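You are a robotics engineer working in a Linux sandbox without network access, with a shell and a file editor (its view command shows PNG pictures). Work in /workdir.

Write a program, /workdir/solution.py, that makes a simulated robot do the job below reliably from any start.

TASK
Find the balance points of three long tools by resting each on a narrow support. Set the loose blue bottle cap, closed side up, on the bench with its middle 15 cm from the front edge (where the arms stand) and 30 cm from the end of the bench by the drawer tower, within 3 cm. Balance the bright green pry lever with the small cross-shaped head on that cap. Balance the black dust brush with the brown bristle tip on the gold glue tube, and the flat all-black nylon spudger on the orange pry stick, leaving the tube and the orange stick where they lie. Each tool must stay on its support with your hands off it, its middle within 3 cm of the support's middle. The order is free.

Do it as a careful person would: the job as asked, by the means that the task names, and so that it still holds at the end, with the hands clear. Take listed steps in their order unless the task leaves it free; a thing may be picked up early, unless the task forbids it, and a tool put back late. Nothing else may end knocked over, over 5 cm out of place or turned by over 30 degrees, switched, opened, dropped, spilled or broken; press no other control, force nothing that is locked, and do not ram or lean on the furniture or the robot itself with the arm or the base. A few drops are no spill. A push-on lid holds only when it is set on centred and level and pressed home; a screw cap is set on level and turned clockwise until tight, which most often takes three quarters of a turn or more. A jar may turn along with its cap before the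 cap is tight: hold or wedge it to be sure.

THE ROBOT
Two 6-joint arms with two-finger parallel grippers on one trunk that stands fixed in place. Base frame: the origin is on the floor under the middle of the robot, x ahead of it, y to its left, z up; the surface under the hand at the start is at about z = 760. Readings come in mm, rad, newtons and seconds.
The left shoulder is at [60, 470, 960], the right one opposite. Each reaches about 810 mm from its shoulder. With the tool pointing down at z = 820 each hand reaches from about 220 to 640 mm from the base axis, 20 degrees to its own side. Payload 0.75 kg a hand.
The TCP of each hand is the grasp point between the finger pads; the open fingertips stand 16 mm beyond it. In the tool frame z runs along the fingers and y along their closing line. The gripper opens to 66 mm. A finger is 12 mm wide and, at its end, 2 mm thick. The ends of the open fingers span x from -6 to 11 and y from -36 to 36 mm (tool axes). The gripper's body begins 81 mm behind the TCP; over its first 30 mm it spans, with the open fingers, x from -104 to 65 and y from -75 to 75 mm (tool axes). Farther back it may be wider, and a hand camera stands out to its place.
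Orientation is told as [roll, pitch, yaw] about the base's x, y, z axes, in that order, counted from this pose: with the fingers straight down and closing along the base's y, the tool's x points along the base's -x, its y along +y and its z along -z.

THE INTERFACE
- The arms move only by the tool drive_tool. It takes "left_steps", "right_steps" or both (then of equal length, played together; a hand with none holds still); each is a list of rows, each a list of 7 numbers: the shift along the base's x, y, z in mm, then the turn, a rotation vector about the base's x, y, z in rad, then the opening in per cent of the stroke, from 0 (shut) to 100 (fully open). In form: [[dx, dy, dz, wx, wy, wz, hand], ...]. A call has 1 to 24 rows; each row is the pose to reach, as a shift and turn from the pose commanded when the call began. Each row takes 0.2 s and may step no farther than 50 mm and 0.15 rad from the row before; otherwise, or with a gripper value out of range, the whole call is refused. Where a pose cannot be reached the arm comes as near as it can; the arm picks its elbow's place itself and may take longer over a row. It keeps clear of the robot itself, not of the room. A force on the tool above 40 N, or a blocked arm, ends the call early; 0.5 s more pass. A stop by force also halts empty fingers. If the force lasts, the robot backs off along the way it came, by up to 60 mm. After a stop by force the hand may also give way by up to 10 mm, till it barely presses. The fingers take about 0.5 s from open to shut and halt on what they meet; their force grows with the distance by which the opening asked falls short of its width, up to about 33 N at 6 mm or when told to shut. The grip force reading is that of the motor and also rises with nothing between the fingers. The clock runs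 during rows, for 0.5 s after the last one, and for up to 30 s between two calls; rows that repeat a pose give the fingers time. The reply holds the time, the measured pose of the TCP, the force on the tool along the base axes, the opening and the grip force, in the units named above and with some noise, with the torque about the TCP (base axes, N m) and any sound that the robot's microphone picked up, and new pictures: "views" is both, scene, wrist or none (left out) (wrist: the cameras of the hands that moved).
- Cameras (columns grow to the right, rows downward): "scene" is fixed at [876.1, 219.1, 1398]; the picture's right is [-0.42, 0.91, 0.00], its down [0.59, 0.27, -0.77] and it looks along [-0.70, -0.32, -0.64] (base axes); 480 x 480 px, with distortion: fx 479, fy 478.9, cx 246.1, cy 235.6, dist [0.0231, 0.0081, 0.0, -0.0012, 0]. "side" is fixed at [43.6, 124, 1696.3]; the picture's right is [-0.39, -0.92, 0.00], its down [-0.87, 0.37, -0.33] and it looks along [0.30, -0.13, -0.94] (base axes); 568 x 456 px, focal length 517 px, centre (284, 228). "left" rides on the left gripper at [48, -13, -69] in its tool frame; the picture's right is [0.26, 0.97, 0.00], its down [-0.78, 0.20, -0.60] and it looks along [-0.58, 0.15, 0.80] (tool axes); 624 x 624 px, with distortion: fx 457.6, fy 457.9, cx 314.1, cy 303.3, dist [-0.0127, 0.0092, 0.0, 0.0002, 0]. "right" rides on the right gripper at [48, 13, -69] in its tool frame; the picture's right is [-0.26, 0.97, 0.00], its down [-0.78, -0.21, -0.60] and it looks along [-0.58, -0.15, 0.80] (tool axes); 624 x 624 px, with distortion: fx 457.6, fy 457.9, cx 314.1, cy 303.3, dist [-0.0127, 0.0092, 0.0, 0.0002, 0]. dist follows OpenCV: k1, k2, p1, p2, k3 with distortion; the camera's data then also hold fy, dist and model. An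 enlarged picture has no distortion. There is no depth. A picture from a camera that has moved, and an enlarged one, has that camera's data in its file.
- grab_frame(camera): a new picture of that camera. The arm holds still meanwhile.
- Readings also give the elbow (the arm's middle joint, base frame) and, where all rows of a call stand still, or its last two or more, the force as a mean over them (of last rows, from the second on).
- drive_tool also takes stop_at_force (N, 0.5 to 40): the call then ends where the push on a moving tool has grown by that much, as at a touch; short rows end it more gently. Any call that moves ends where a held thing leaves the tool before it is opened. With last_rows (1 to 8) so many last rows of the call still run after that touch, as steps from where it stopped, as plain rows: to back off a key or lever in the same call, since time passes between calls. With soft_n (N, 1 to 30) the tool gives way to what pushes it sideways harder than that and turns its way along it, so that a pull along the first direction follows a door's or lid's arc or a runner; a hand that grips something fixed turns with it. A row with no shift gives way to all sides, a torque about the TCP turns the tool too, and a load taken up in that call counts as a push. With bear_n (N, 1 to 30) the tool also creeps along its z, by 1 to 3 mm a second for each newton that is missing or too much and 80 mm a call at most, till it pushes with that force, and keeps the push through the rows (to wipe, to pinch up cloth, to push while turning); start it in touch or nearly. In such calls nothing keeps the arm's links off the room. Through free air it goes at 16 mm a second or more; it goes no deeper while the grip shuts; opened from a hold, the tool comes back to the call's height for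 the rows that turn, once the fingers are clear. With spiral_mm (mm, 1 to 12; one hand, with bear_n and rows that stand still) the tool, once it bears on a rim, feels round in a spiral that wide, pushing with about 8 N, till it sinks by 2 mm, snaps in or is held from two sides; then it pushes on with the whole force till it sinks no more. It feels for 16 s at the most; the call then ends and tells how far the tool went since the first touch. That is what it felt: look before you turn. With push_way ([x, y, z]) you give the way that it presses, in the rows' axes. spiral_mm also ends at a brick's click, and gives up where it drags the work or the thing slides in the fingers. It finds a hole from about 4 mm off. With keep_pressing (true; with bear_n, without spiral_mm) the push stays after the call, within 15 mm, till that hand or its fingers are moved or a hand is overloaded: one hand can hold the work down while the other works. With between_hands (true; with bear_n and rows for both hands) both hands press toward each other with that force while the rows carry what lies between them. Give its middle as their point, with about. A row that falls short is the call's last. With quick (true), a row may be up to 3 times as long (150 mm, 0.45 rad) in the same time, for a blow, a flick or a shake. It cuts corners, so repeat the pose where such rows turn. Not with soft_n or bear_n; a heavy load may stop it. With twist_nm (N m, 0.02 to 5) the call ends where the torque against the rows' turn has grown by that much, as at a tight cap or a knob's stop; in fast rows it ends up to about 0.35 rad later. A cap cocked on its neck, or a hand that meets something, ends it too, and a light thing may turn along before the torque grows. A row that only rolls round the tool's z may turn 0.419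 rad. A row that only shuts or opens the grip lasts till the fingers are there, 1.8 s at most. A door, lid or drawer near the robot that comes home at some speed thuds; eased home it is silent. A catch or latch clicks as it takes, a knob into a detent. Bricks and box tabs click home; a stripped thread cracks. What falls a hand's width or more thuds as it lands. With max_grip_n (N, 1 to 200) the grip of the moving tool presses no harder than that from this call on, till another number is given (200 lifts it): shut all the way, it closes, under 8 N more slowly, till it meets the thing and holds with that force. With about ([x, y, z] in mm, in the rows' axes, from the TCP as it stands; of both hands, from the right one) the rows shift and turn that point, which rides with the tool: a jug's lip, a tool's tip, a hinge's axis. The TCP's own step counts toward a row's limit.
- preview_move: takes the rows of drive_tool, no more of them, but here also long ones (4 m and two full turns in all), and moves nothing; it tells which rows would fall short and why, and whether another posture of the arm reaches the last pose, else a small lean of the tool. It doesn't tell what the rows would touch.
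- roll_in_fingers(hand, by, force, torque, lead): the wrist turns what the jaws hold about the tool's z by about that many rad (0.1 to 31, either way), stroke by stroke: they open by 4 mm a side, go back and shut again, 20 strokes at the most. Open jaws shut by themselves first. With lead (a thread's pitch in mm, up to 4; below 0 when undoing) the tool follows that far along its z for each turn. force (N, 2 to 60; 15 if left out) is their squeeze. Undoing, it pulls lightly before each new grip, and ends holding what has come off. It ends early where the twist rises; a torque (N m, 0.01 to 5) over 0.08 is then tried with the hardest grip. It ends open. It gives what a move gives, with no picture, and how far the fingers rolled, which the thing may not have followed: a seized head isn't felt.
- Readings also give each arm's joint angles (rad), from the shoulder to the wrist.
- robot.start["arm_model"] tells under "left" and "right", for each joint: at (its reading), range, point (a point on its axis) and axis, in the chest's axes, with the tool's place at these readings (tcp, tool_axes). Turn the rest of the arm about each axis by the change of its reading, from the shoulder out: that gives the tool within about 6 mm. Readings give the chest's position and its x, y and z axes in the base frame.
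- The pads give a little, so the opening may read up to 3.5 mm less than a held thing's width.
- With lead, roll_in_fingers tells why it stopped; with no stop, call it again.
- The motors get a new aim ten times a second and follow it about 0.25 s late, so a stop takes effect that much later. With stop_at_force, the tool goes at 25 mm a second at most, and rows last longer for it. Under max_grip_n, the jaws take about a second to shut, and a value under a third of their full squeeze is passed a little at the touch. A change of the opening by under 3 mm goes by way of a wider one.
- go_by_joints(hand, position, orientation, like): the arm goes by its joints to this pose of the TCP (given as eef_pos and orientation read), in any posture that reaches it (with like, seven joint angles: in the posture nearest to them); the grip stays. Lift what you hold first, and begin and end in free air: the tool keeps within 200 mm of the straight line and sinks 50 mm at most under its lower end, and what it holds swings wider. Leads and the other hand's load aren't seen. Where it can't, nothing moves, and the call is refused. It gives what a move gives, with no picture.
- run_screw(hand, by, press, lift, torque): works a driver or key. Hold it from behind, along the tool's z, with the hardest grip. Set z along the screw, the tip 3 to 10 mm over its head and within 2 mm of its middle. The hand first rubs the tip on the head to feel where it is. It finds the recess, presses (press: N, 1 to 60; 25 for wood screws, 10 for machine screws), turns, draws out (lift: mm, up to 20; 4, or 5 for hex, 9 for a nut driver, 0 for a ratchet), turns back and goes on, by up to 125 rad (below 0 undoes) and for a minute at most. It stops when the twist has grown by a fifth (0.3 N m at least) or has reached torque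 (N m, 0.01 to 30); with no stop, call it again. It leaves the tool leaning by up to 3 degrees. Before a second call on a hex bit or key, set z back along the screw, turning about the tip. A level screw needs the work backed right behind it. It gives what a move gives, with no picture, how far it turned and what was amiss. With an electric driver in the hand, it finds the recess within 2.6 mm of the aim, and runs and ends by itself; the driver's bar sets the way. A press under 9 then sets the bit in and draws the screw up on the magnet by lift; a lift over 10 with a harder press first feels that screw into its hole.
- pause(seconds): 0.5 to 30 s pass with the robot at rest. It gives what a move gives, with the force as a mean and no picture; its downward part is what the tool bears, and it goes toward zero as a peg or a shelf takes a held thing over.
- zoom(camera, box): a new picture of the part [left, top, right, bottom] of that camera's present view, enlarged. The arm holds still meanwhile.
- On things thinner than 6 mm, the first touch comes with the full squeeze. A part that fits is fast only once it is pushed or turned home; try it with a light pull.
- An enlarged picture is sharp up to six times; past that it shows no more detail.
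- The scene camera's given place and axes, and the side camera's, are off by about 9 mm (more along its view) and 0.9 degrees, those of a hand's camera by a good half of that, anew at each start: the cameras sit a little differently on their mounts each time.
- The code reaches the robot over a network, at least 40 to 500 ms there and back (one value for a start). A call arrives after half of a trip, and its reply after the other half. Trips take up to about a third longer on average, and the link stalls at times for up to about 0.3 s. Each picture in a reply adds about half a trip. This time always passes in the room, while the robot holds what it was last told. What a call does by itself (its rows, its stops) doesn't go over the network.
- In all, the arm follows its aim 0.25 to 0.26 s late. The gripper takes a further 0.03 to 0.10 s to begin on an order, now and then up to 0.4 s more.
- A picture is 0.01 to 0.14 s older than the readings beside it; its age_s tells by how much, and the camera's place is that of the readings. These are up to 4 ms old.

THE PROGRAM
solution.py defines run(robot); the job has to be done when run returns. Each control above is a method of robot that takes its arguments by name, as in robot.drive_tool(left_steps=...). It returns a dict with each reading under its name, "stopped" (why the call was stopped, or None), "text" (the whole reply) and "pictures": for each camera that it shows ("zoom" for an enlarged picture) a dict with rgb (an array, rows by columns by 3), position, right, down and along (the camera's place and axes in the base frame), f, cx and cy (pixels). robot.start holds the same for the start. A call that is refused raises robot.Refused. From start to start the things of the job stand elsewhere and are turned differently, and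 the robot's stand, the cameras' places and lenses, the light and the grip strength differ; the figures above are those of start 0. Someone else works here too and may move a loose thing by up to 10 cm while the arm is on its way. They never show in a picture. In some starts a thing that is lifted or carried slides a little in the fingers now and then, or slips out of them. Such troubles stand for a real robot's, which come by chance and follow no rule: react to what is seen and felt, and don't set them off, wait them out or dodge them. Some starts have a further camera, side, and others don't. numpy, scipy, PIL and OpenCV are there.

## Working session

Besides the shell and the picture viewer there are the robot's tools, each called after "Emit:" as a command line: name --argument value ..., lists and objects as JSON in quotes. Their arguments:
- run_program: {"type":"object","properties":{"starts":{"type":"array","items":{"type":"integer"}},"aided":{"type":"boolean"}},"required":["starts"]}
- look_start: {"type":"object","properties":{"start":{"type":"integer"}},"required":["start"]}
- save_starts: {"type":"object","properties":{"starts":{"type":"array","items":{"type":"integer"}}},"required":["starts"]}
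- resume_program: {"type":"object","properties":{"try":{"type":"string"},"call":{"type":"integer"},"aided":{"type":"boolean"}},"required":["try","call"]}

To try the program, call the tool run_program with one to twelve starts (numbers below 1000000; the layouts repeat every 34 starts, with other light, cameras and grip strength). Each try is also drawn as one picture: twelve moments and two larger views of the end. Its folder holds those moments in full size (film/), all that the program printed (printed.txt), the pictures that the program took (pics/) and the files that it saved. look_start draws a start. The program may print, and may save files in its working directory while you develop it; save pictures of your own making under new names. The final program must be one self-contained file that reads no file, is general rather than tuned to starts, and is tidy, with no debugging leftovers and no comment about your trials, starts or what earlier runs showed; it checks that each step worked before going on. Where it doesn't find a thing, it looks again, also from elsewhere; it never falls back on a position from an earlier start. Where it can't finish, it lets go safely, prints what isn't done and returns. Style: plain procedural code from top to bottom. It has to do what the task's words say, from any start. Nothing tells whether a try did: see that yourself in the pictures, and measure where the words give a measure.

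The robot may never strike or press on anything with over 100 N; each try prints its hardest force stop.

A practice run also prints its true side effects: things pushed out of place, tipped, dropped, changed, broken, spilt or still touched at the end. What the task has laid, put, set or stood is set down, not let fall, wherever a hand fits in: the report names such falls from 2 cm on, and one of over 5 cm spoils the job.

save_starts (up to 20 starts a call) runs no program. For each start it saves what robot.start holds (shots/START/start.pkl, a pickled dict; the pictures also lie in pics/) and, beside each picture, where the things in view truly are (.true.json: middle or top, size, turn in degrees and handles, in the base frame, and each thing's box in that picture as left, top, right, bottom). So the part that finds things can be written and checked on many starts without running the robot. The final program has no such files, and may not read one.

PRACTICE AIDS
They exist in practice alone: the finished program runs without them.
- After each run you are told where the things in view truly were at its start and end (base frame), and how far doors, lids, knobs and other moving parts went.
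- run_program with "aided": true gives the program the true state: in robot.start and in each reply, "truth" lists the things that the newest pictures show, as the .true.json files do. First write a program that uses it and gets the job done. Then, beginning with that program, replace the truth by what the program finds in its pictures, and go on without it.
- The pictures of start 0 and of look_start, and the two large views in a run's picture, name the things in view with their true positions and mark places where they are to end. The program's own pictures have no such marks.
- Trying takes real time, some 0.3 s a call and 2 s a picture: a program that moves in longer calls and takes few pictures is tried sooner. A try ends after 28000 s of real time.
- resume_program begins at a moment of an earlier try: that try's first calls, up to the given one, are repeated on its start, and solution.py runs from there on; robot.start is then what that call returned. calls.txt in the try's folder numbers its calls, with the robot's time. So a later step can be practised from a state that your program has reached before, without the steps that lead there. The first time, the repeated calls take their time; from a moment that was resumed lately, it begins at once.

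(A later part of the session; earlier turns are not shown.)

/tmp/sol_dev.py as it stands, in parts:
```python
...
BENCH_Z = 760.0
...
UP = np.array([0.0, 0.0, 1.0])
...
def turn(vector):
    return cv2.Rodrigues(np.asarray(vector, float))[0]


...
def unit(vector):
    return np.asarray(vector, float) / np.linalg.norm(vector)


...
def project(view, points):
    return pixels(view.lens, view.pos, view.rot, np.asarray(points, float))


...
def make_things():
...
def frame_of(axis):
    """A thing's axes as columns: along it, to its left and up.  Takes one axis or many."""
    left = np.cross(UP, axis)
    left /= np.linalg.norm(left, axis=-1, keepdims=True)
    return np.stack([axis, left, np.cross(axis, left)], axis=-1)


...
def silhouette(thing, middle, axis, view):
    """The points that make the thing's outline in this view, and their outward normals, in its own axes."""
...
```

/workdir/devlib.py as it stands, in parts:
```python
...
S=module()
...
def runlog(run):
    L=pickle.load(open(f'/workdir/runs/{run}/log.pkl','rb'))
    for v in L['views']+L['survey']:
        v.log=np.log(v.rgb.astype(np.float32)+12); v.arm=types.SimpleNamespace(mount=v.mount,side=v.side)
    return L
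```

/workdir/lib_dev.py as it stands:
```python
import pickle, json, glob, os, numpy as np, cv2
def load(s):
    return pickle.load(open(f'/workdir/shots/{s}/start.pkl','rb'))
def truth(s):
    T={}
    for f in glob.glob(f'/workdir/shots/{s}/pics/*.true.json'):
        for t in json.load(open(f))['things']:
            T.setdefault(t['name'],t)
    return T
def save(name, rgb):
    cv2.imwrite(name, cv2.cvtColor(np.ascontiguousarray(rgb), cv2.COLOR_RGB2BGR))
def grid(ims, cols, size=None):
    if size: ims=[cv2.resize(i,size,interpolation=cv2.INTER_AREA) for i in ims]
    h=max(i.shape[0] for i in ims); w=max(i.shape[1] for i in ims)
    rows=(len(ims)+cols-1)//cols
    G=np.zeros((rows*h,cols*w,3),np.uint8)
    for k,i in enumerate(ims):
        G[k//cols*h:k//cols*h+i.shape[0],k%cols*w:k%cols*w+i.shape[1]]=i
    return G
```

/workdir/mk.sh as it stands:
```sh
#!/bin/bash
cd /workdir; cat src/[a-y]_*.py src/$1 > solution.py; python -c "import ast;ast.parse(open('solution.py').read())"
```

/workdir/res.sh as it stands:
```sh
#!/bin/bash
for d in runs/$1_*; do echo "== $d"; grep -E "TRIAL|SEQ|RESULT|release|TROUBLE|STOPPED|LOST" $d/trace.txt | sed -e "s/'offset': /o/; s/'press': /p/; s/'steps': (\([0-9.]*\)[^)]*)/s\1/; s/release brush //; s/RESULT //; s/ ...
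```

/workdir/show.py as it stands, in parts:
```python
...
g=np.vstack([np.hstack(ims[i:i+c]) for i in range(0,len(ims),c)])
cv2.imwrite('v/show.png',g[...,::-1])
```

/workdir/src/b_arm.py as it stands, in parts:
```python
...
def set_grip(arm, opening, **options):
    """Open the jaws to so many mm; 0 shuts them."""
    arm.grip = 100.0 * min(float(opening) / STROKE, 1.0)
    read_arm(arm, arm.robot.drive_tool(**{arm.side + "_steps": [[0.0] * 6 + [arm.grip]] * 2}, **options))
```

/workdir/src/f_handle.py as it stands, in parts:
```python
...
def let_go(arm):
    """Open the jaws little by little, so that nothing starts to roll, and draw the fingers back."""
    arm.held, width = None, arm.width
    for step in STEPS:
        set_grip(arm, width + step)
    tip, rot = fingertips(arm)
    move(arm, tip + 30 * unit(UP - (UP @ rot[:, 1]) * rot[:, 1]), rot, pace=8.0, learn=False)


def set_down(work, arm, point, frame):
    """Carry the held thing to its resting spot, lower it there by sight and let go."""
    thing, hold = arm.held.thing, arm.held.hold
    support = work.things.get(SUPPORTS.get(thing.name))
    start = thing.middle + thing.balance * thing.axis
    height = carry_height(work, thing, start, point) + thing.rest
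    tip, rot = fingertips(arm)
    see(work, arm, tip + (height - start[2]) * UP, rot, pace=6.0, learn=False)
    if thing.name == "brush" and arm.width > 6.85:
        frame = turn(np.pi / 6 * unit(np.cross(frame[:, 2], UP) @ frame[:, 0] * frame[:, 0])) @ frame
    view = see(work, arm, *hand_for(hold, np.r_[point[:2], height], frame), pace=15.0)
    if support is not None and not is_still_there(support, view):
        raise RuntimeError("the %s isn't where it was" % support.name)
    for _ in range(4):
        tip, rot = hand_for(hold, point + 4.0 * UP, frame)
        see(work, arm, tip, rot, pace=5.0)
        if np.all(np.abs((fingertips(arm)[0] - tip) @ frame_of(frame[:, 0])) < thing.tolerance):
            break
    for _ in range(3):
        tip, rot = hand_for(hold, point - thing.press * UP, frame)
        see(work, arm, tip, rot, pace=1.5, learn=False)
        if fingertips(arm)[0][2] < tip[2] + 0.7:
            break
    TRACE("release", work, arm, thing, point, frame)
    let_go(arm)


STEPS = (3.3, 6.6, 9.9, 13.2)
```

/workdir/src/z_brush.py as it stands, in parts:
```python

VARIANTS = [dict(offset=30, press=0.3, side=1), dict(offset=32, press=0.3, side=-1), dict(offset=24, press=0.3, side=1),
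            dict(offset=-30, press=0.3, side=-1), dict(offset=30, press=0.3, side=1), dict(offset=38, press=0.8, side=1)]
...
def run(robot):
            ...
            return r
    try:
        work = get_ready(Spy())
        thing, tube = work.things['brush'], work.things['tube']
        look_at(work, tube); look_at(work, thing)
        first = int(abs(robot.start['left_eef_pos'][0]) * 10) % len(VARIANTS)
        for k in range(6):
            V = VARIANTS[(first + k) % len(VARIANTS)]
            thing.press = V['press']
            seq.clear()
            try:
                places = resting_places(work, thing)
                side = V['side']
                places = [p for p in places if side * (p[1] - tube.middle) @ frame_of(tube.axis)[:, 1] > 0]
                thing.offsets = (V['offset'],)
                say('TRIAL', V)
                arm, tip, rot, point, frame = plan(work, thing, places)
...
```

```bash
cd /workdir && ./res.sh 018
```

```text
== runs/018_start41
{o38,p0.8,'side': 1}
off [-0.3,1.4,-0.2] slope -0.3 hand [-0.48 -0.55 -0.14]
  353,126,764 r0 f0 >w5.5 352,126,764 r0 f0 385,-106,774 r8 f8 >w6.4 377,-129,765 r16 f-3 >w10.4 >w13.4 >w18.5 | end 377,-129,765 r16 f-3
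BAD bp [-40.1,12.1,6.1] az -106.2 pitch 1.9 tube moved 0.2
{o30,p0.3,'side': 1}
off [0.9,2.7,2.7] slope 0.5 hand [-0.49  0.14 -0.13]
  >w5.9 377,-129,765 r3 f0 [T+0+1 grip] 388,-105,775 r10 f9 >w8.1 378,-146,764 r1 f0 >w9.8 378,-148,763 r30 f-2 >w13.7 >w18.7 | end 378,-148,763 r30 f-2
BAD bp [-59.3,10.5,3.6] az -96.5 pitch 0.0 tube moved 0.4
{o32,p0.3,'side': -1}
off [-0.7,-0.6,-1.0] slope -0.2 hand [ 0.47  0.   -0.14]
  >w6.2 378,-148,764 r29 f-3 392,-110,774 r21 f4 >w9.6 414,-132,763 r150 f-2 >w11.4 >w14.4 >w19.4 | end 414,-132,763 r150 f-2
BAD bp [-40.1,-24.3,3.6] az -27.9 pitch 0.0 tube moved 0.6
{o24,p0.3,'side': 1}
off [-0.9,-0.6,-0.8] slope -0.1 hand [-0.49 -0.   -0.15]
  >w6.5 414,-132,763 r151 f-2 [T+1+1 z8] 384,-107,773 r160 f3 >w6.6 384,-106,772 r128 f2 [T+1+2 grip] >w10.7 383,-107,771 r131 f5 >w14.6 383,-107,771 r132 f5 >w19.6 | end 383,-107,771 r132 f5
OK  bp [-21.5,8.6,12.2] az -117.2 pitch -0.7 tube moved 3.9
{o-30,p0.3,'side': -1}
off [0.8,0.0,1.3] slope 0.3 hand [ 0.48 -0.   -0.14]
  >w5.7 383,-107,771 r121 f5 396,-105,773 r129 f5 >w8.2 400,-106,771 r131 f-1 [T-1+3 grip] >w10.1 400,-106,771 r131 f-2 >w13.1 >w19.1 | end 400,-106,771 r131 f-2
BAD bp [-21.2,-9.3,12.2] az -66.1 pitch -5.5 tube moved 2.9
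{o30,p0.3,'side': 1}
off [-0.2,0.8,-0.2] slope -0.0 hand [-0.48 -0.01 -0.14]
  >w5.7 400,-105,771 r118 f-2 [T-1+1 grip] 388,-100,773 r128 f3 >w6.8 387,-101,772 r132 f6 [T+1+1 grip] >w9.8 >w13.7 >w18.7 | end 387,-101,772 r132 f6
OK  bp [-19.5,4.5,13.5] az -117.8 pitch -0.9 tube moved 2.1
== runs/018_start56
{o38,p0.8,'side': 1}
off [0.7,0.2,-0.3] slope 0.4 hand [-0.49 -0.01 -0.14]
  287,-2,764 r0 f0 >w5.2 287,-2,764 r1 f-1 386,-106,773 r9 f8 >w10.5 386,-107,773 r12 f8 >w9.9 385,-109,772 r12 f7 >w12.9 >w17.8 | end 385,-109,772 r12 f7
OK  bp [-19.9,5.1,13.2] az -116.5 pitch -0.5 tube moved 0.2
{o30,p0.3,'side': 1}
off [0.6,-0.4,-1.0] slope 0.4 hand [-0.49 -0.   -0.15]
  >w5.8 385,-108,773 r2 f6 [T+0+1 grip] 387,-107,773 r10 f2 >w5.8 >w15.8 381,-118,769 r13 f-3 >w13.7 >w18.8 | end 381,-118,769 r13 f-3
BAD bp [-27.9,9.4,10.3] az -97.9 pitch 4.9 tube moved 0.3
{o32,p0.3,'side': -1}
off [0.4,0.4,0.4] slope 0.0 hand [ 0.47  0.   -0.14]
  >w5.7 380,-117,770 r5 f-2 393,-108,773 r8 f8 >w7.3 394,-110,772 r12 f6 >w10.3 >w13.3 >w18.4 | end 394,-110,772 r12 f6
OK  bp [-19.2,-4.1,13.1] az -60.2 pitch 0.4 tube moved 0.3
{o24,p0.3,'side': 1}
off [0.3,-0.7,0.1] slope -0.1 hand [-0.49  0.   -0.15]
  >w6.6 395,-110,772 r11 f6 387,-107,774 r12 f4 >w7.0 387,-108,773 r9 f3 [T+1+0 grip] >w10.9 386,-109,772 r12 f7 >w13.9 >w19.1 | end 386,-109,772 r12 f7
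OK  bp [-20.5,3.7,13.1] az -116.8 pitch -0.7 tube moved 0.5
{o-30,p0.3,'side': -1}
off [1.2,0.7,0.4] slope 0.1 hand [ 0.48 -0.   -0.14]
  >w5.8 386,-110,772 r1 f7 [T+0+1 grip] [T+1+2 z11] 394,-107,773 r9 f4 >w6.8 396,-108,771 r10 f3 [T-1+3 grip] >w10.7 396,-108,771 r11 f6 >w13.7 >w18.8 | end 396,-108,771 r11 f6
OK  bp [-23.3,-4.7,11.7] az -63.7 pitch -0.4 tube moved 5.3
{o30,p0.3,'side': 1}
off [1.2,2.0,0.2] slope 0.3 hand [-0.47  0.   -0.14]
  >w6.5 397,-110,770 r11 f4 [T+1+0 z9] 390,-99,774 r10 f3 >w7.0 388,-101,771 r11 f7 [T+2+5 grip] >w10.0 >w13.9 >w19.1 | end 388,-101,771 r11 f7
OK  bp [-22.3,5.0,12.4] az -114.3 pitch 0.1 tube moved 5.5
== runs/018_start66
{o24,p0.3,'side': 1}
off [-0.2,0.9,-0.1] slope -0.0 hand [-0.48 -0.3  -0.15]
  388,42,764 r0 f0 >w6.2 387,42,764 r1 f0 436,-55,775 r11 f0 >w8.1 431,-56,772 r12 f4 [T+1+3 grip] >w11.0 430,-57,771 r13 f-3 >w14.0 >w19.1 | end 430,-57,771 r13 f-3
BAD bp [-20.0,10.2,12.5] az -115.4 pitch 6.5 tube moved 2.6
{o-30,p0.3,'side': -1}
off [-0.9,-0.5,-0.5] slope -0.2 hand [ 0.49  0.   -0.14]
  >w5.8 431,-56,771 r6 f-1 [T+1+2 grip] 443,-57,772 r8 f7 >w6.2 447,-74,765 r14 f0 [T-1+3 grip] >w10.1 >w13.1 >w19.1 | end 447,-74,765 r14 f0
BAD bp [-42.0,-11.9,-1.5] az -73.8 pitch 0.6 tube moved 5.1
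{o30,p0.3,'side': 1}
off [-0.8,-0.7,-0.3] slope -0.3 hand [-0.47 -0.3  -0.16]
  >w5.5 448,-76,766 r1 f1 433,-46,779 r8 f12 >w7.1 422,-69,765 r17 f-3 >w10.1 >w13.1 >w18.2 | end 422,-69,765 r17 f-3
BAD bp [-37.2,19.0,6.1] az -113.2 pitch 1.7 tube moved 0.1
{o38,p0.8,'side': 1}
off [-0.5,-0.3,-0.9] slope 0.0 hand [-0.47 -0.3  -0.15]
  >w5.8 423,-68,765 r2 f1 438,-49,775 r11 f1 >w7.4 438,-49,773 r12 f7 >w10.3 438,-49,773 r12 f8 >w13.3 >w18.4 | end 438,-49,773 r12 f8
OK  bp [-17.6,3.7,14.4] az -117.4 pitch -0.5 tube moved 0.5
{o30,p0.3,'side': 1}
off [0.2,0.1,0.2] slope -0.6 hand [-0.46 -0.3  -0.15]
  >w6.4 437,-49,773 r11 f6 [T+1+1 z8] 438,-49,773 r11 f0 >w8.1 437,-49,773 r12 f6 >w11.0 >w14.0 >w19.1 | end 437,-49,773 r12 f6
OK  bp [-18.7,4.2,13.8] az -119.1 pitch -1.5 tube moved 1.1
{o32,p0.3,'side': -1}
off [-1.6,-0.6,-0.2] slope -0.6 hand [ 0.5  -0.14 -0.14]
  >w5.8 437,-48,774 r4 f4 [T+0+1 grip] 444,-51,776 r9 f7 >w7.1 444,-53,769 r11 f3 [T-7+6 grip] >w10.1 444,-53,769 r11 f4 >w14.3 >w19.1 | end 444,-53,769 r11 f4
BAD bp [-32.9,-6.0,1.2] az -62.1 pitch 0.3 tube moved 9.5
```

```bash
cd /workdir && python - <<'EOF'
import re
for run in ('017_start46','018_start56','016_start23'):
    t=[float(l.split()[1]) for l in open(f'runs/{run}/calls.txt') if l.split() and l.split()[0].isdigit()]
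    d=[round(b-a,1) for a,b in zip(t,t[1:])]
    print(run,' '.join(str(x) if x<1.75 else '.' for x in d[12:]))
EOF
head -3 runs/018_start56/calls.txt
```

```text
017_start46 . . . . . . . . . . . . . . 1.6 1.0 0.9 1.0 . . . . . . . . . . . . . 1.6 1.0 0.9 1.0 . . . . . . . . . . . . . . . . 1.0 0.9 1.0 . . . . . . . . . . . . . . . . 1.7 1.6 1.0 1.0 1.1 . . . . . . . . . . . . . 1.6 1.0 0.9 1.0 . . . . . . . . . . . . . 1.6 1.5 1.0 1.0 . . . . . . .
018_start56 . . . . . . . . . . . . . . . 1.1 1.1 1.2 . . . . . . . . . . . . . . 1.3 . 1.1 1.3 . . . . . . . . . . . . . . . 1.3 1.2 1.1 1.4 . . . . . . . . . . . . . . . 1.1 1.2 1.1 . . . . . . . . . . . . . . . 1.1 1.2 1.3 . . . . . . . . . . . . . . . 1.1 1.1 1.2 . . . . .
016_start23 . . . . . . . . . 1.3 . . . . 1.1 . . . . . . . . . . . . . 1.4 . . . . . . . . . . . . . . . . 1.5 0.9 0.8 1.3 . . . . . . . . . . . . . . . . . . 1.5 1.2 1.5 1.2 . . . . . . . . . . . . . . . . 1.4 1.7 1.7 . . . . .
1 1.7 s drive_tool
2 4.5 s drive_tool
3 8.2 s drive_tool
```

```bash
cd /workdir && python - <<'EOF'
p='src/f_handle.py'; s=open(p).read()
s=s.replace('''    arm.held, width = None, arm.width
    for step in STEPS:
        set_grip(arm, width + step)
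''','''    arm.held = None
    for step in STEPS:
        set_grip(arm, arm.width + step)
''')
s=s.replace('''    if thing.name == "brush" and arm.width > 6.85:
        frame = turn(np.pi / 6 * unit(np.cross(frame[:, 2], UP) @ frame[:, 0] * frame[:, 0])) @ frame
''','''    if thing.name == "brush" and arm.width > 7.5 - 0.047 * abs(hold[0] @ hold[1][:, 0]):
        roll = 0.52 if start[2] < BENCH_Z + thing.rest + 1.0 else 0.2
        frame = turn(roll * unit(np.cross(frame[:, 2], UP) @ frame[:, 0] * frame[:, 0])) @ frame
''')
open(p,'w').write(s)
p='src/z_brush.py'; s=open(p).read()
a=s.index('VARIANTS = '); b=s.index('def run')
s=s[:a]+'''VARIANTS = [dict(offset=28, press=1.2, side=1, st=(13,)), dict(offset=-28, press=2.0, side=-1, st=(4.6, 4.6, 4.6)), dict(offset=28, press=2.0, side=1, st=(4.6, 4.6, 4.6)),
            dict(offset=-28, press=2.0, side=-1, st=(13,)), dict(offset=28, press=1.2, side=1, st=(4.6, 4.6, 4.6)), dict(offset=28, press=2.0, side=1, st=(13,))]

'''+s[b:]
s=s.replace("thing.press = V['press']","thing.press, STEPS = V['press'], V['st']")
open(p,'w').write(s)
EOF
./mk.sh z_brush.py
python - <<'EOF'
import sys; sys.path.insert(0,'/workdir')
EOF
grep -n "close brush" runs/018_start66/trace.txt; grep -B2 "close brush" runs/018_start66/trace.txt | grep see | cut -c1-60
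```

```text
13:close brush 0.32 ([389.5, 42.2, 4.8], 0.1, 'tilt', -0.1)
35:close brush 0.33 ([432.8, -56.6, 12.2], -25.0, 'tilt', 10.0)
59:close brush 0.23 ([457.2, -74.2, -2.4], 17.0, 'tilt', 0.3)
62:close brush 0.27 ([455.8, -74.7, -1.5], 17.1, 'tilt', 0.9)
82:close brush 0.29 ([424.7, -69.0, 6.2], -22.5, 'tilt', 3.2)
85:close brush 0.24 ([424.9, -69.0, 6.1], -22.4, 'tilt', 2.6)
104:close brush 0.31 ([440.0, -48.5, 14.4], -26.7, 'tilt', -0.8)
123:close brush 0.30 ([440.1, -48.7, 13.9], -27.9, 'tilt', -2.3)
142:close brush 0.27 ([444.1, -57.7, 1.2], 29.3, 'tilt', 0.4)
 see 2 left ok aim [316.4, 67.3, 111.1] err [-3.1, 1.3, -3.2
 see 3 left ok aim [316.7, -16.7, 111.1] err [-1.7, 0.4, -0.
 see 16 right ok aim [401.6, -28.4, 139.7] err [0.4, -1.7, 1
 see 17 right ok aim [362.5, -102.8, 139.7] err [-0.4, 0.3, 
 see 30 right ok aim [392.4, -121.7, 106.2] err [-0.7, 1.3, 
 see 31 right ok aim [352.9, -47.6, 106.2] err [0.8, -2.0, -
 see 32 right ok aim [367.9, -47.0, 106.2] err [-0.6, -0.2, 
 see 33 right ok aim [392.5, -127.3, 106.2] err [0.0, -1.6, 
 see 42 right ok aim [401.2, -21.7, 139.7] err [0.1, -0.1, 3
 see 43 right ok aim [363.4, -96.7, 139.7] err [0.3, 1.1, 1.
 see 44 right ok aim [334.6, -82.8, 106.2] err [-1.8, 0.3, -
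 see 45 right ok aim [366.7, -5.2, 106.2] err [-0.0, 1.6, 3.
 see 53 right ok aim [401.7, -21.5, 139.7] err [-0.1, 0.1, 3
 see 54 right ok aim [363.9, -96.5, 139.7] err [-0.1, 2.2, 1
 see 62 right ok aim [402.4, -20.9, 139.7] err [-0.5, -0.3, 
 see 63 right ok aim [364.8, -96.0, 139.7] err [2.0, -1.0, -
 see 71 right ok aim [393.7, -115.9, 106.2] err [0.2, 0.7, 0
 see 72 right ok aim [353.6, -42.2, 106.2] err [-0.2, -1.3, 
```

Emit:
run_program --starts '[75,90,100,50]' --aided true

```text
start 75: the program ran to its end; ended at 339 s after 122 calls; force stops 0; side effects: none; picture: runs/019_start75/film.png
truly, at the start (base frame, mm): bottle cap middle [470.0, -210.0, 768.0], turned -90.0 degrees; repair bench top [410.0, 310.0, 760.0], turned -90.0 degrees; pry lever middle [394.0, -266.0, 762.0], turned -90.0 degrees; dust brush middle [353.0, 126.0, 764.0], turned -90.0 degrees; glue tube middle [391.0, -93.0, 769.0], turned 0.0 degrees; nylon spudger middle [265.0, 105.0, 762.0], turned -90.0 degrees; pry stick middle [243.0, 215.0, 761.0], turned 108.0 degrees; charger switch middle [564.0, -216.0, 783.0], turned to -12.0 degrees (shut -12.0, open 12.0); water bottle middle [521.0, -444.0, 844.0], turned 143.0 degrees; glue cap middle [391.0, -52.0, 769.0], turned 0.0 degrees; screen cloth middle [569.0, -327.0, 763.0], its own corners [[496.0, -268.0, 763.0], [511.0, -395.0, 765.0], [639.0, -385.0, 763.0], [623.0, -258.0, 763.0]], 100% lying open; screw dish middle [515.0, 75.0, 767.0], turned -90.0 degrees; battery charger middle [640.0, -190.0, 787.0], turned -93.0 degrees; battery clip middle [672.0, -192.0, 813.0], turned to -0.0 degrees (shut 0.0, open 100.0); warming plate switch middle [622.0, -65.0, 791.0], turned to -12.0 degrees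 (shut -12.0, open 12.0); temperature dial middle [613.0, -28.0, 790.0], turned to 0.0 degrees (shut 0.0, open 120.0)
truly, at the end (base frame, mm): bottle cap middle [470.0, -210.0, 768.0], turned -90.0 degrees; repair bench top [410.0, 310.0, 760.0], turned -90.0 degrees; pry lever middle [394.0, -266.0, 762.0], turned -90.0 degrees; dust brush middle [404.0, -103.0, 770.0], turned -74.0 degrees; glue tube middle [397.0, -81.0, 769.0], turned 1.0 degrees; nylon spudger middle [265.0, 105.0, 762.0], turned -90.0 degrees; pry stick middle [243.0, 215.0, 761.0], turned 108.0 degrees; water bottle middle [521.0, -444.0, 844.0], turned 143.0 degrees; screen cloth middle [569.0, -327.0, 763.0], its own corners [[496.0, -268.0, 763.0], [511.0, -395.0, 765.0], [639.0, -385.0, 763.0], [623.0, -258.0, 763.0]], 100% lying open; charger switch middle [564.0, -216.0, 783.0], turned to -12.0 degrees (shut -12.0, open 12.0); glue cap middle [397.0, -40.0, 769.0], turned 1.0 degrees
truly, parts that move: charger switch turns from -12 (shut) to 12 (open) degrees: -12 at the start, -12 to -12 on the way, -12 at the end; battery clip turns from 0 (shut) to 100 (open) degrees: -0 at the start, -0 to -0 on the way, -0 at the end; warming plate switch turns from -12 (shut) to 12 (open) degrees: -12 at the start, -12 to -12 on the way, -12 at the end; temperature dial turns from 0 (shut) to 120 (open) degrees: 0 at the start, 0 to 0 on the way, 0 at the end; wallet flap turns from 178 (shut) to 0 (open) degrees: 0 at the start, 0 to 0 on the way, 0 at the end

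start 90: the program ran to its end; ended at 319 s after 114 calls; force stops 0; side effects: none; picture: runs/019_start90/film.png
truly, at the start (base frame, mm): bottle cap middle [470.0, -210.0, 768.0], turned -90.0 degrees; repair bench top [410.0, 310.0, 760.0], turned -90.0 degrees; pry lever middle [292.0, -319.0, 762.0], turned -90.0 degrees; dust brush middle [287.0, -2.0, 764.0], turned -90.0 degrees; glue tube middle [391.0, -93.0, 769.0], turned 0.0 degrees; nylon spudger middle [278.0, 197.0, 762.0], turned -90.0 degrees; pry stick middle [405.0, 283.0, 761.0], turned 98.0 degrees; water bottle middle [551.0, -449.0, 844.0], turned -150.0 degrees; charger switch middle [564.0, -216.0, 783.0], turned to -12.0 degrees (shut -12.0, open 12.0); screen cloth middle [569.0, -327.0, 763.0], its own corners [[496.0, -268.0, 763.0], [511.0, -395.0, 765.0], [639.0, -385.0, 763.0], [623.0, -258.0, 763.0]], 100% lying open; glue cap middle [391.0, -52.0, 769.0], turned 0.0 degrees; screw dish middle [515.0, 75.0, 767.0], turned -90.0 degrees; battery charger middle [640.0, -190.0, 787.0], turned -93.0 degrees; battery clip middle [672.0, -192.0, 813.0], turned to -0.0 degrees (shut 0.0, open 100.0); bath lid middle [768.0, -385.0, 877.0], turned to -0.0 degrees (shut 0.0, open 100.0); start key middle [709.0, -421.0, 787.0], slid to -0.0 (shut 0.0, open 2.0)
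truly, at the end (base frame, mm): bottle cap middle [470.0, -210.0, 768.0], turned -90.0 degrees; repair bench top [410.0, 310.0, 760.0], turned -90.0 degrees; pry lever middle [292.0, -319.0, 762.0], turned -90.0 degrees; dust brush middle [385.0, -82.0, 767.0], turned -106.0 degrees; glue tube middle [398.0, -49.0, 769.0], turned -4.0 degrees; nylon spudger middle [278.0, 197.0, 762.0], turned -90.0 degrees; pry stick middle [405.0, 283.0, 761.0], turned 98.0 degrees; water bottle middle [551.0, -449.0, 844.0], turned -150.0 degrees; screen cloth middle [569.0, -327.0, 763.0], its own corners [[496.0, -268.0, 763.0], [511.0, -395.0, 765.0], [639.0, -385.0, 763.0], [623.0, -258.0, 763.0]], 100% lying open; charger switch middle [564.0, -216.0, 783.0], turned to -12.0 degrees (shut -12.0, open 12.0)
truly, parts that move: charger switch turns from -12 (shut) to 12 (open) degrees: -12 at the start, -12 to -12 on the way, -12 at the end; battery clip turns from 0 (shut) to 100 (open) degrees: -0 at the start, -0 to -0 on the way, -0 at the end; bath lid turns from 0 (shut) to 100 (open) degrees: -0 at the start, -0 to -0 on the way, -0 at the end; start key slides from 0 (shut) to 2 (open) mm: -0 at the start, -0 to -0 on the way, -0 at the end; temperature dial turns from 0 (shut) to 120 (open) degrees: 0 at the start, 0 to 0 on the way, 0 at the end; warming plate switch turns from -12 (shut) to 12 (open) degrees: -12 at the start, -12 to -12 on the way, -12 at the end

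start 100: the program ran to its end; ended at 158 s after 53 calls; force stops 0; side effects: none; picture: runs/019_start100/film.png
truly, at the start (base frame, mm): bottle cap middle [520.0, -160.0, 768.0], turned -90.0 degrees; repair bench top [460.0, 360.0, 760.0], turned -90.0 degrees; pry lever middle [477.0, -317.0, 762.0], turned -90.0 degrees; dust brush middle [388.0, 42.0, 764.0], turned -90.0 degrees; glue tube middle [441.0, -43.0, 769.0], turned 0.0 degrees; nylon spudger middle [416.0, 153.0, 762.0], turned -90.0 degrees; pry stick middle [347.0, 259.0, 761.0], turned -40.0 degrees; glue cap middle [441.0, -2.0, 769.0], turned 0.0 degrees; screw dish middle [565.0, 125.0, 767.0], turned -90.0 degrees; temperature dial middle [663.0, 22.0, 790.0], turned to 0.0 degrees (shut 0.0, open 120.0); warming plate switch middle [672.0, -15.0, 791.0], turned to -12.0 degrees (shut -12.0, open 12.0); charger switch middle [614.0, -166.0, 783.0], turned to -12.0 degrees (shut -12.0, open 12.0); water bottle middle [589.0, -408.0, 844.0], turned 174.0 degrees; screen cloth middle [619.0, -277.0, 763.0], its own corners [[546.0, -218.0, 763.0], [561.0, -345.0, 765.0], [689.0, -335.0, 763.0], [673.0, -208.0, 763.0]], 100% lying open; warming plate middle [780.0, 40.0, 795.0], turned -88.0 degrees
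truly, at the end (base frame, mm): bottle cap middle [520.0, -160.0, 768.0], turned -90.0 degrees; repair bench top [460.0, 360.0, 760.0], turned -90.0 degrees; pry lever middle [477.0, -317.0, 762.0], turned -90.0 degrees; dust brush middle [430.0, -64.0, 769.0], turned -108.0 degrees; glue tube middle [442.0, -41.0, 769.0], turned 0.0 degrees; nylon spudger middle [416.0, 153.0, 762.0], turned -90.0 degrees; pry stick middle [347.0, 259.0, 761.0], turned -40.0 degrees; glue cap middle [442.0, 0.0, 769.0], turned 0.0 degrees; charger switch middle [614.0, -166.0, 783.0], turned to -12.0 degrees (shut -12.0, open 12.0); warming plate switch middle [672.0, -15.0, 791.0], turned to -12.0 degrees (shut -12.0, open 12.0); temperature dial middle [663.0, 22.0, 790.0], turned to 0.0 degrees (shut 0.0, open 120.0); screw dish middle [565.0, 125.0, 767.0], turned -90.0 degrees; battery charger middle [690.0, -140.0, 787.0], turned -93.0 degrees; battery clip middle [722.0, -142.0, 813.0], turned to -0.0 degrees (shut 0.0, open 100.0); screen cloth middle [619.0, -277.0, 763.0], its own corners [[546.0, -218.0, 763.0], [561.0, -345.0, 765.0], [689.0, -335.0, 763.0], [673.0, -208.0, 763.0]], 100% lying open; warming plate middle [780.0, 40.0, 795.0], turned -88.0 degrees
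truly, parts that move: temperature dial turns from 0 (shut) to 120 (open) degrees: 0 at the start, 0 to 0 on the way, 0 at the end; warming plate switch turns from -12 (shut) to 12 (open) degrees: -12 at the start, -12 to -12 on the way, -12 at the end; charger switch turns from -12 (shut) to 12 (open) degrees: -12 at the start, -12 to -12 on the way, -12 at the end; battery clip turns from 0 (shut) to 100 (open) degrees: -0 at the start, -0 to -0 on the way, -0 at the end
Traceback (most recent call last):
  File "solution.py", line 1204, in run
    look_at(work, thing)
    ~~~~~~~^^^^^^^^^^^^^
  File "solution.py", line 906, in look_at
    if thing.middle is not None and look_closely(work, thing):
                                    ~~~~~~~~~~~~^^^^^^^^^^^^^
  File "solution.py", line 871, in look_closely
    call_on(work, arm)
    ~~~~~~~^^^^^^^^^^^
  File "solution.py", line 766, in call_on
    rise(arm)
    ~~~~^^^^^
  File "solution.py", line 751, in rise
    move(arm, np.r_[tip[:2], z], rot)
    ~~~~^^^^^^^^^^^^^^^^^^^^^^^^^^^^^
  File "solution.py", line 191, in move
    raise RuntimeError("the %s arm can't reach %s" % (arm.side, np.round(tip)))
RuntimeError: the right arm can't reach [466. -66. 870.]

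During handling of the above exception, another exception occurred:

Traceback (most recent call last):
  File "solution.py", line 1215, in run
    look_at(work, tube); look_at(work, thing)
    ~~~~~~~^^^^^^^^^^^^
  File "solution.py", line 906, in look_at
    if thing.middle is not None and look_closely(work, thing):
                                    ~~~~~~~~~~~~^^^^^^^^^^^^^
  File "solution.py", line 871, in look_closely
    call_on(work, arm)
    ~~~~~~~^^^^^^^^^^^
  File "solution.py", line 766, in call_on
    rise(arm)
    ~~~~^^^^^
  File "solution.py", line 751, in rise
    move(arm, np.r_[tip[:2], z], rot)
    ~~~~^^^^^^^^^^^^^^^^^^^^^^^^^^^^^
  File "solution.py", line 191, in move
    raise RuntimeError("the %s arm can't reach %s" % (arm.side, np.round(tip)))
RuntimeError: the right arm can't reach [466. -63. 870.]

start 50: the program ran to its end; ended at 329 s after 130 calls; force stops 0; side effects: none; picture: runs/019_start50/film.png
truly, at the start (base frame, mm): bottle cap middle [520.0, -160.0, 768.0], turned -90.0 degrees; repair bench top [460.0, 360.0, 760.0], turned -90.0 degrees; pry lever middle [401.0, -298.0, 762.0], turned -90.0 degrees; dust brush middle [342.0, 40.0, 764.0], turned -90.0 degrees; glue tube middle [441.0, -43.0, 769.0], turned 0.0 degrees; nylon spudger middle [356.0, 127.0, 762.0], turned -90.0 degrees; pry stick middle [473.0, 202.0, 761.0], turned -37.0 degrees; glue cap middle [441.0, -2.0, 769.0], turned 0.0 degrees; screw dish middle [565.0, 125.0, 767.0], turned -90.0 degrees; charger switch middle [614.0, -166.0, 783.0], turned to -12.0 degrees (shut -12.0, open 12.0); temperature dial middle [663.0, 22.0, 790.0], turned to 0.0 degrees (shut 0.0, open 120.0); water bottle middle [603.0, -407.0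, 844.0], turned -54.0 degrees; screen cloth middle [619.0, -277.0, 763.0], its own corners [[546.0, -218.0, 763.0], [561.0, -345.0, 765.0], [689.0, -335.0, 763.0], [673.0, -208.0, 763.0]], 100% lying open; warming plate switch middle [672.0, -15.0, 791.0], turned to -12.0 degrees (shut -12.0, open 12.0); battery charger middle [690.0, -140.0, 787.0], turned -93.0 degrees; battery clip middle [722.0, -142.0, 813.0], turned to -0.0 degrees (shut 0.0, open 100.0)
truly, at the end (base frame, mm): bottle cap middle [520.0, -160.0, 768.0], turned -90.0 degrees; repair bench top [460.0, 360.0, 760.0], turned -90.0 degrees; pry lever middle [401.0, -298.0, 762.0], turned -90.0 degrees; dust brush middle [434.0, -55.0, 766.0], turned -112.0 degrees; glue tube middle [448.0, -23.0, 769.0], turned -2.0 degrees; nylon spudger middle [356.0, 127.0, 762.0], turned -90.0 degrees; pry stick middle [473.0, 202.0, 761.0], turned -37.0 degrees; water bottle middle [603.0, -407.0, 844.0], turned -54.0 degrees; screen cloth middle [619.0, -277.0, 763.0], its own corners [[546.0, -218.0, 763.0], [561.0, -345.0, 765.0], [689.0, -335.0, 763.0], [673.0, -208.0, 763.0]], 100% lying open
truly, parts that move: charger switch turns from -12 (shut) to 12 (open) degrees: -12 at the start, -12 to -12 on the way, -12 at the end; temperature dial turns from 0 (shut) to 120 (open) degrees: 0 at the start, 0 to 0 on the way, 0 at the end; warming plate switch turns from -12 (shut) to 12 (open) degrees: -12 at the start, -12 to -12 on the way, -12 at the end; battery clip turns from 0 (shut) to 100 (open) degrees: -0 at the start, -0 to -0 on the way, -0 at the end
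```

```bash
cd /workdir && ./res.sh 019
```

```text
== runs/019_start100
{o28,p1.2,'side': 1,'st': (4.6,4.6,4.6)}
off [0.3,0.6,-2.2] slope -0.1 hand [-0.48 -0.3  -0.15]
  388,42,764 r0 f0 >w6.0 437,-56,774 r11 f0 >w11.2 436,-59,772 r12 f7 [T+0+1 grip] >w16.1 >w21.3 | end 436,-59,772 r12 f7
OK  bp [-19.7,4.0,13.3] az -114.2 pitch 0.3 tube moved 0.6
{o28,p2.0,'side': 1,'st': (13,)}
off [0.0,0.3,-2.1] slope -0.0 hand [-0.48 -0.15 -0.14]
TROUBLE the right arm can't reach [466. -66. 870.]
== runs/019_start50
{o28,p2.0,'side': 1,'st': (13,)}
off [0.2,1.1,-2.4] slope 0.4 hand [-0.48 -0.16 -0.14]
  342,40,764 r0 f0 >w5.9 341,42,764 r1 f-1 437,-56,774 r11 f-1 >w18.9 437,-56,774 r13 f5 | end 437,-56,773 r12 f6
OK  bp [-16.7,3.4,14.6] az -120.1 pitch -1.5 tube moved 0.3
{o28,p1.2,'side': 1,'st': (13,)}
off [0.0,-0.7,-0.9] slope -0.1 hand [-0.49 -0.15  0.05]
  437,-56,773 r12 f6 >w6.5 436,-56,773 r12 f6 [T+1+1 z8] 436,-58,773 r7 f-1 >w19.3 430,-70,769 r169 f-3 | end 428,-85,765 r30 f-1
BAD bp [-46.0,12.0,5.9] az -97.2 pitch 0.0 tube moved 1.0
{o-28,p2.0,'side': -1,'st': (4.6,4.6,4.6)}
off [-0.2,-0.6,-1.9] slope 0.2 hand [ 0.48 -0.    0.05]
  428,-85,765 r30 f-1 >w6.5 428,-86,765 r30 f-1 [T+0+1 z7] 444,-59,773 r41 f-3 >w15.8 446,-66,770 r49 f-2 >w19.7 >w24.8 | end 446,-66,770 r49 f-2
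BAD bp [-27.9,-6.1,10.2] az -80.2 pitch -4.3 tube moved 1.2
{o28,p2.0,'side': 1,'st': (4.6,4.6,4.6)}
off [-0.3,0.8,-0.2] slope -0.2 hand [-0.48 -0.15 -0.14]
  >w6.5 447,-67,770 r49 f-2 [T+0+1 z9] 438,-54,774 r52 f-2 >w10.9 436,-57,772 r48 f6 >w16.0 >w21.0 | end 436,-57,772 r48 f6
OK  bp [-20.7,5.1,13.2] az -114.2 pitch 0.5 tube moved 0.6
{o-28,p2.0,'side': -1,'st': (13,)}
off [-0.2,-0.1,0.2] slope 0.1 hand [ 0.49 -0.    0.06]
  >w6.5 436,-57,772 r49 f5 [T+0+1 z9] 445,-56,774 r62 f2 >w18.9 449,-63,770 r49 f3 | end 449,-63,770 r49 f1
OK  bp [-26.0,-8.6,10.3] az -70.8 pitch -2.6 tube moved 0.7
{o28,p1.2,'side': 1,'st': (4.6,4.6,4.6)}
off [-0.5,-0.8,-0.7] slope -0.2 hand [-0.47 -0.15 -0.15]
  449,-63,770 r49 f1 >w6.1 449,-63,771 r64 f1 437,-54,774 r54 f-1 >w11.1 434,-55,766 r49 f-1 [T+6+16 grip] >w16.2 >w21.0 | end 434,-55,766 r49 f-1
BAD bp [-35.7,11.2,7.7] az -111.2 pitch 1.2 tube moved 16.9
== runs/019_start75
{o28,p2.0,'side': 1,'st': (4.6,4.6,4.6)}
 see 11 left LOST aim [418.4,-125.3,17.7] err [-0.2,-1.7,-6.6] [-0.4,0.4,-0.1] shift [4.7,1.6,-1.9] [5.6,0.6,13.6] w 5.9 F [12.8,-23.4,-4.9]
 see 15 left LOST aim [418.4,-125.3,11.7] err [0.8,0.7,-0.5] [-0.2,-0.1,0.1] shift [12.3,5.2,-2.2] [5.8,1.9,11.5] w 5.9 F [4.7,-6.2,-5.5]
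off [0.4,0.9,-2.6] slope 0.3 hand [-0.48 -0.56 -0.15]
  353,126,764 r0 f0 >w5.9 353,124,764 r1 f-1 [T+5+6 z10] [T+0+1 z14] [T+0+1 z10] 390,-96,774 r16 f-2 >w14.3 386,-103,771 r12 f4 >w19.2 386,-103,771 r12 f5 >w24.1 | end 386,-103,771 r12 f5
OK  bp [-21.7,9.0,11.9] az -111.7 pitch 1.8 tube moved 9.2
{o-28,p2.0,'side': -1,'st': (13,)}
off [0.1,-0.4,-1.9] slope 0.1 hand [ 0.47 -0.   -0.14]
  >w5.9 386,-103,772 r4 f1 [T+0+1 grip] 398,-101,773 r11 f-3 >w18.9 401,-106,771 r11 f6 | end 401,-106,771 r11 f5
OK  bp [-22.9,-8.0,11.5] az -62.1 pitch -0.6 tube moved 1.5
{o28,p1.2,'side': 1,'st': (4.6,4.6,4.6)}
off [-0.2,-0.0,-1.0] slope 0.1 hand [-0.48 -0.01 -0.14]
  401,-106,771 r11 f5 >w5.6 402,-105,771 r3 f6 391,-97,774 r10 f5 >w10.5 386,-106,770 r13 f-1 >w15.7 386,-106,770 r13 f-2 >w20.6 | end 386,-106,770 r13 f-2
BAD bp [-25.7,9.5,10.9] az -101.8 pitch 4.6 tube moved 0.3
{o28,p2.0,'side': 1,'st': (13,)}
off [0.0,-0.2,-1.8] slope 0.3 hand [-0.48  0.15 -0.15]
  >w5.9 386,-106,770 r3 f1 [T+0+1 grip] [T+1+0 z5] 392,-98,774 r11 f-2 >w18.9 387,-106,770 r12 f3 | end 387,-107,769 r12 f2
OK  bp [-27.2,8.9,10.5] az -108.7 pitch 2.5 tube moved 1.0
{o28,p1.2,'side': 1,'st': (13,)}
off [-0.0,-0.2,-1.4] slope 0.0 hand [-0.48  0.15 -0.14]
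  387,-107,769 r12 f2 >w5.9 387,-106,770 r3 f5 [T+0+1 grip] [T+0+1 z4] 393,-97,773 r12 f-2 >w18.9 390,-103,771 r11 f6 | end 389,-106,769 r12 f0
OK  bp [-27.4,7.7,10.7] az -105.6 pitch 3.1 tube moved 1.3
{o-28,p2.0,'side': -1,'st': (4.6,4.6,4.6)}
off [0.7,-0.7,-0.5] slope 0.3 hand [ 0.48 -0.   -0.14]
  389,-106,769 r12 f0 >w5.9 389,-106,770 r4 f-1 401,-98,773 r10 f1 >w10.8 404,-103,770 r12 f0 >w15.7 >w20.6 | end 404,-103,770 r12 f0
BAD bp [-24.7,-8.6,10.7] az -75.4 pitch -4.2 tube moved 0.7
== runs/019_start90
{o-28,p2.0,'side': -1,'st': (13,)}
off [0.8,0.0,-0.8] slope 0.5 hand [ 0.47 -0.01 -0.15]
  287,-2,764 r0 f0 >w5.8 [T+0+1 z11] [T+1+0 z10] 394,-108,773 r9 f5 >w19.0 398,-115,770 r11 f4 | end 398,-115,770 r11 f3
OK  bp [-25.1,-8.0,11.0] az -67.4 pitch -1.6 tube moved 1.3
{o28,p1.2,'side': 1,'st': (4.6,4.6,4.6)}
off [-0.7,-0.6,-0.9] slope -0.1 hand [-0.49 -0.   -0.14]
  398,-115,770 r11 f3 >w5.8 398,-114,771 r3 f2 [T-1+1 grip] [T+0+1 z9] 386,-106,773 r11 f-2 >w10.9 385,-104,763 r30 f-2 [T+6+38 grip] >w15.6 >w19.7 | end 385,-104,763 r30 f-2
BAD bp [-21.8,8.0,4.4] az -120.0 pitch -0.0 tube moved 6.7
{o28,p2.0,'side': 1,'st': (13,)}
TROUBLE the tube isn't where it was
{o28,p1.2,'side': 1,'st': (13,)}
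off [0.3,0.5,-0.6] slope 0.0 hand [-0.56 -0.    0.06]
  >w6.5 390,-93,765 r88 f0 391,-66,774 r84 f3 >w19.4 384,-76,769 r48 f-3 | end 384,-76,769 r48 f-3
BAD bp [-27.7,9.4,10.1] az -101.4 pitch 4.1 tube moved 0.2
{o-28,p2.0,'side': -1,'st': (4.6,4.6,4.6)}
off [1.3,0.2,0.6] slope 0.5 hand [ 0.39 -0.   -0.14]
  >w5.8 384,-76,769 r60 f-3 [T+1+0 grip] 399,-68,773 r52 f6 >w10.9 402,-77,770 r51 f1 >w15.6 402,-79,769 r49 f-2 >w19.7 | end 402,-79,769 r49 f-2
BAD bp [-28.8,-8.6,9.8] az -82.0 pitch -4.1 tube moved 0.6
{o28,p2.0,'side': 1,'st': (4.6,4.6,4.6)}
off [-0.4,0.1,-2.0] slope -0.1 hand [-0.57 -0.01  0.06]
  >w6.1 402,-78,770 r62 f0 [T+0+2 grip] [T+0+1 z10] 391,-65,773 r65 f4 >w10.9 387,-73,770 r160 f-2 >w16.0 386,-78,768 r93 f-2 >w21.1 385,-82,767 r70 f-3 | end 385,-82,767 r70 f-3
OK  bp [-35.4,9.5,8.2] az -92.4 pitch 3.3 tube moved 2.4
```

```bash
cd /workdir && cat > fitshow.py <<'EOF'
import sys
from devlib import *
ims=[]
for arg in sys.argv[1:]:
    run,n=arg.split(':'); n=int(n); L=runlog(run); V=L['views']
    for v in (V[n-1],V[n]):
        im=v.rgb.copy()
        if hasattr(V[n],'fit') and V[n].fit[1][1] is not None:
            name,(sc,m,a)=V[n].fit; th=S.make_things()[name]
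            pts,_=S.silhouette(th,m,a,v)
            for p in S.project(v,m+pts@S.frame_of(a).T)[::2]: cv2.circle(im,tuple(int(round(x)) for x in p),1,(255,0,0),-1)
        cv2.putText(im,f'{run} {v.number}',(5,20),0,0.7,(255,255,0),2); ims.append(im)
save('v/show.png',grid(ims,min(4,len(ims)),(400,400)))
EOF
python fitshow.py 018_start66:33 018_start66:72 019_start75:11 019_start75:15; sed -n 9,32p runs/019_start75/trace.txt | cut -c1-175
```

```text
 see 1 right ok aim [386.7, -76.8, 142.6] err [-1.2, -1.2, -0.4] [0.4, -0.1, 1.0] shift [-2.3, -1.9, 6.8] [3.9, 3.3, -1.3] w 66.1 F [-10.7, -11.1, -2.5]
close tube 0.20 ([396.1, -93.9, 9.0], 89.7, 'tilt', 0.0)
 see 2 left ok aim [283.6, 149.6, 114.8] err [-5.6, -1.2, -9.0] [1.6, -0.8, 2.3] shift [-1.8, 4.7, 2.8] [-1.2, 4.1, 3.0] w 66.1 F [-3.9, 6.2, -0.3]
 see 3 left ok aim [284.2, 65.6, 114.8] err [1.0, 1.2, 1.7] [0.1, 0.3, -0.8] shift [-0.6, 5.0, 3.8] [-1.1, 4.4, 2.4] w 66.1 F [-5.3, 11.3, -2.6]
close brush 0.23 ([358.2, 124.1, 0.1], 0.2, 'tilt', 4.7)
TRIAL {'offset': 28, 'press': 2.0, 'side': 1, 'st': (4.6, 4.6, 4.6)}
plan brush 1.59 left [388.4, 123.4, 762.6] [ 0.02 -0.55  0.  ] hold [23.4, -0.0, -15.5] end [-0.49 -0.55 -0.14]
 see 4 left ok aim [388.4, 123.4, 47.6] err [8.8, 12.0, -8.7] [1.1, -2.2, 2.0] shift [8.1, 16.9, -4.0] [-0.5, 2.2, 4.7] w 18.5 F [0.2, -2.7, 1.3]
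  still brush 0.43 [0.0, -1.3, 0.0]
 see 5 left ok aim [388.4, 123.4, 13.6] err [-0.5, 1.8, 1.2] [0.2, -0.3, 0.5] shift [9.1, 16.7, -3.2] [-0.3, 2.1, 4.9] w 18.5 F [-2.6, 3.4, 2.8]
  still brush 0.34 [0.0, 2.1, 0.0]
 see 6 left ok aim [388.4, 123.4, 2.1] err [2.0, -0.4, 2.2] [-0.6, -0.3, 0.3] shift [9.6, 17.1, -3.2] [-0.3, 2.1, 4.9] w 18.5 F [-4.4, 7.0, 3.8]
 see 7 left ok aim [388.4, 123.4, 1.6] err [1.7, -0.5, 2.6] [-0.2, -0.4, 0.1] shift [9.6, 17.2, -3.2] [-0.3, 2.0, 5.0] w 18.5 F [0.2, 4.8, 1.6]
 see 8 left ok aim [388.4, 123.4, 1.6] err [1.7, -0.4, 2.5] [-0.1, -0.2, 0.1] shift [9.5, 17.1, -3.2] [-0.2, 2.0, 5.0] w 18.5 F [2.1, 2.5, 2.1]
grip brush 5.9 [389.3, 122.6, 764.2]
 see 9 left ok aim [389.3, 122.6, 33.2] err [-1.3, -1.6, -0.9] [-0.4, 0.6, 0.1] shift [8.4, 16.3, -3.7] [-0.4, 2.4, 4.7] w 5.9 F [3.7, -5.8, -6.1]
 see 10 left ok aim [418.4, -125.3, 33.2] err [-6.3, -13.6, 0.2] [6.1, -0.9, 8.2] shift [4.7, 1.6, -1.9] [5.6, 0.6, 13.6] w 5.9 F [-14.1, 29.3, 1.9]
  still tube 0.17 [-0.1, 1.1, 0.0]
 see 11 left LOST aim [418.4, -125.3, 17.7] err [-0.2, -1.7, -6.6] [-0.4, 0.4, -0.1] shift [4.7, 1.6, -1.9] [5.6, 0.6, 13.6] w 5.9 F [12.8, -23.4, -4.9]
 see 12 left ok aim [418.4, -125.3, 17.7] err [-2.8, 1.9, -4.7] [-0.1, 1.1, -0.8] shift [1.8, 2.0, -3.8] [5.1, 1.8, 13.5] w 5.9 F [4.1, -6.5, -5.0]
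 see 13 left ok aim [418.4, -125.3, 17.7] err [-0.0, 3.8, 1.6] [0.6, -0.1, -1.5] shift [0.9, 5.1, -2.0] [5.9, 1.6, 12.3] w 5.9 F [9.8, -16.9, -1.5]
 see 14 left ok aim [418.4, -125.3, 17.7] err [11.0, 1.1, -4.5] [0.4, 0.4, -1.0] shift [12.3, 5.2, -2.2] [5.8, 1.9, 11.5] w 5.9 F [6.8, -11.6, 0.4]
 see 15 left LOST aim [418.4, -125.3, 11.7] err [0.8, 0.7, -0.5] [-0.2, -0.1, 0.1] shift [12.3, 5.2, -2.2] [5.8, 1.9, 11.5] w 5.9 F [4.7, -6.2, -5.5]
release brush off [0.4, 0.9, -2.6] slope 0.3 hand [-0.48 -0.56 -0.15]
```

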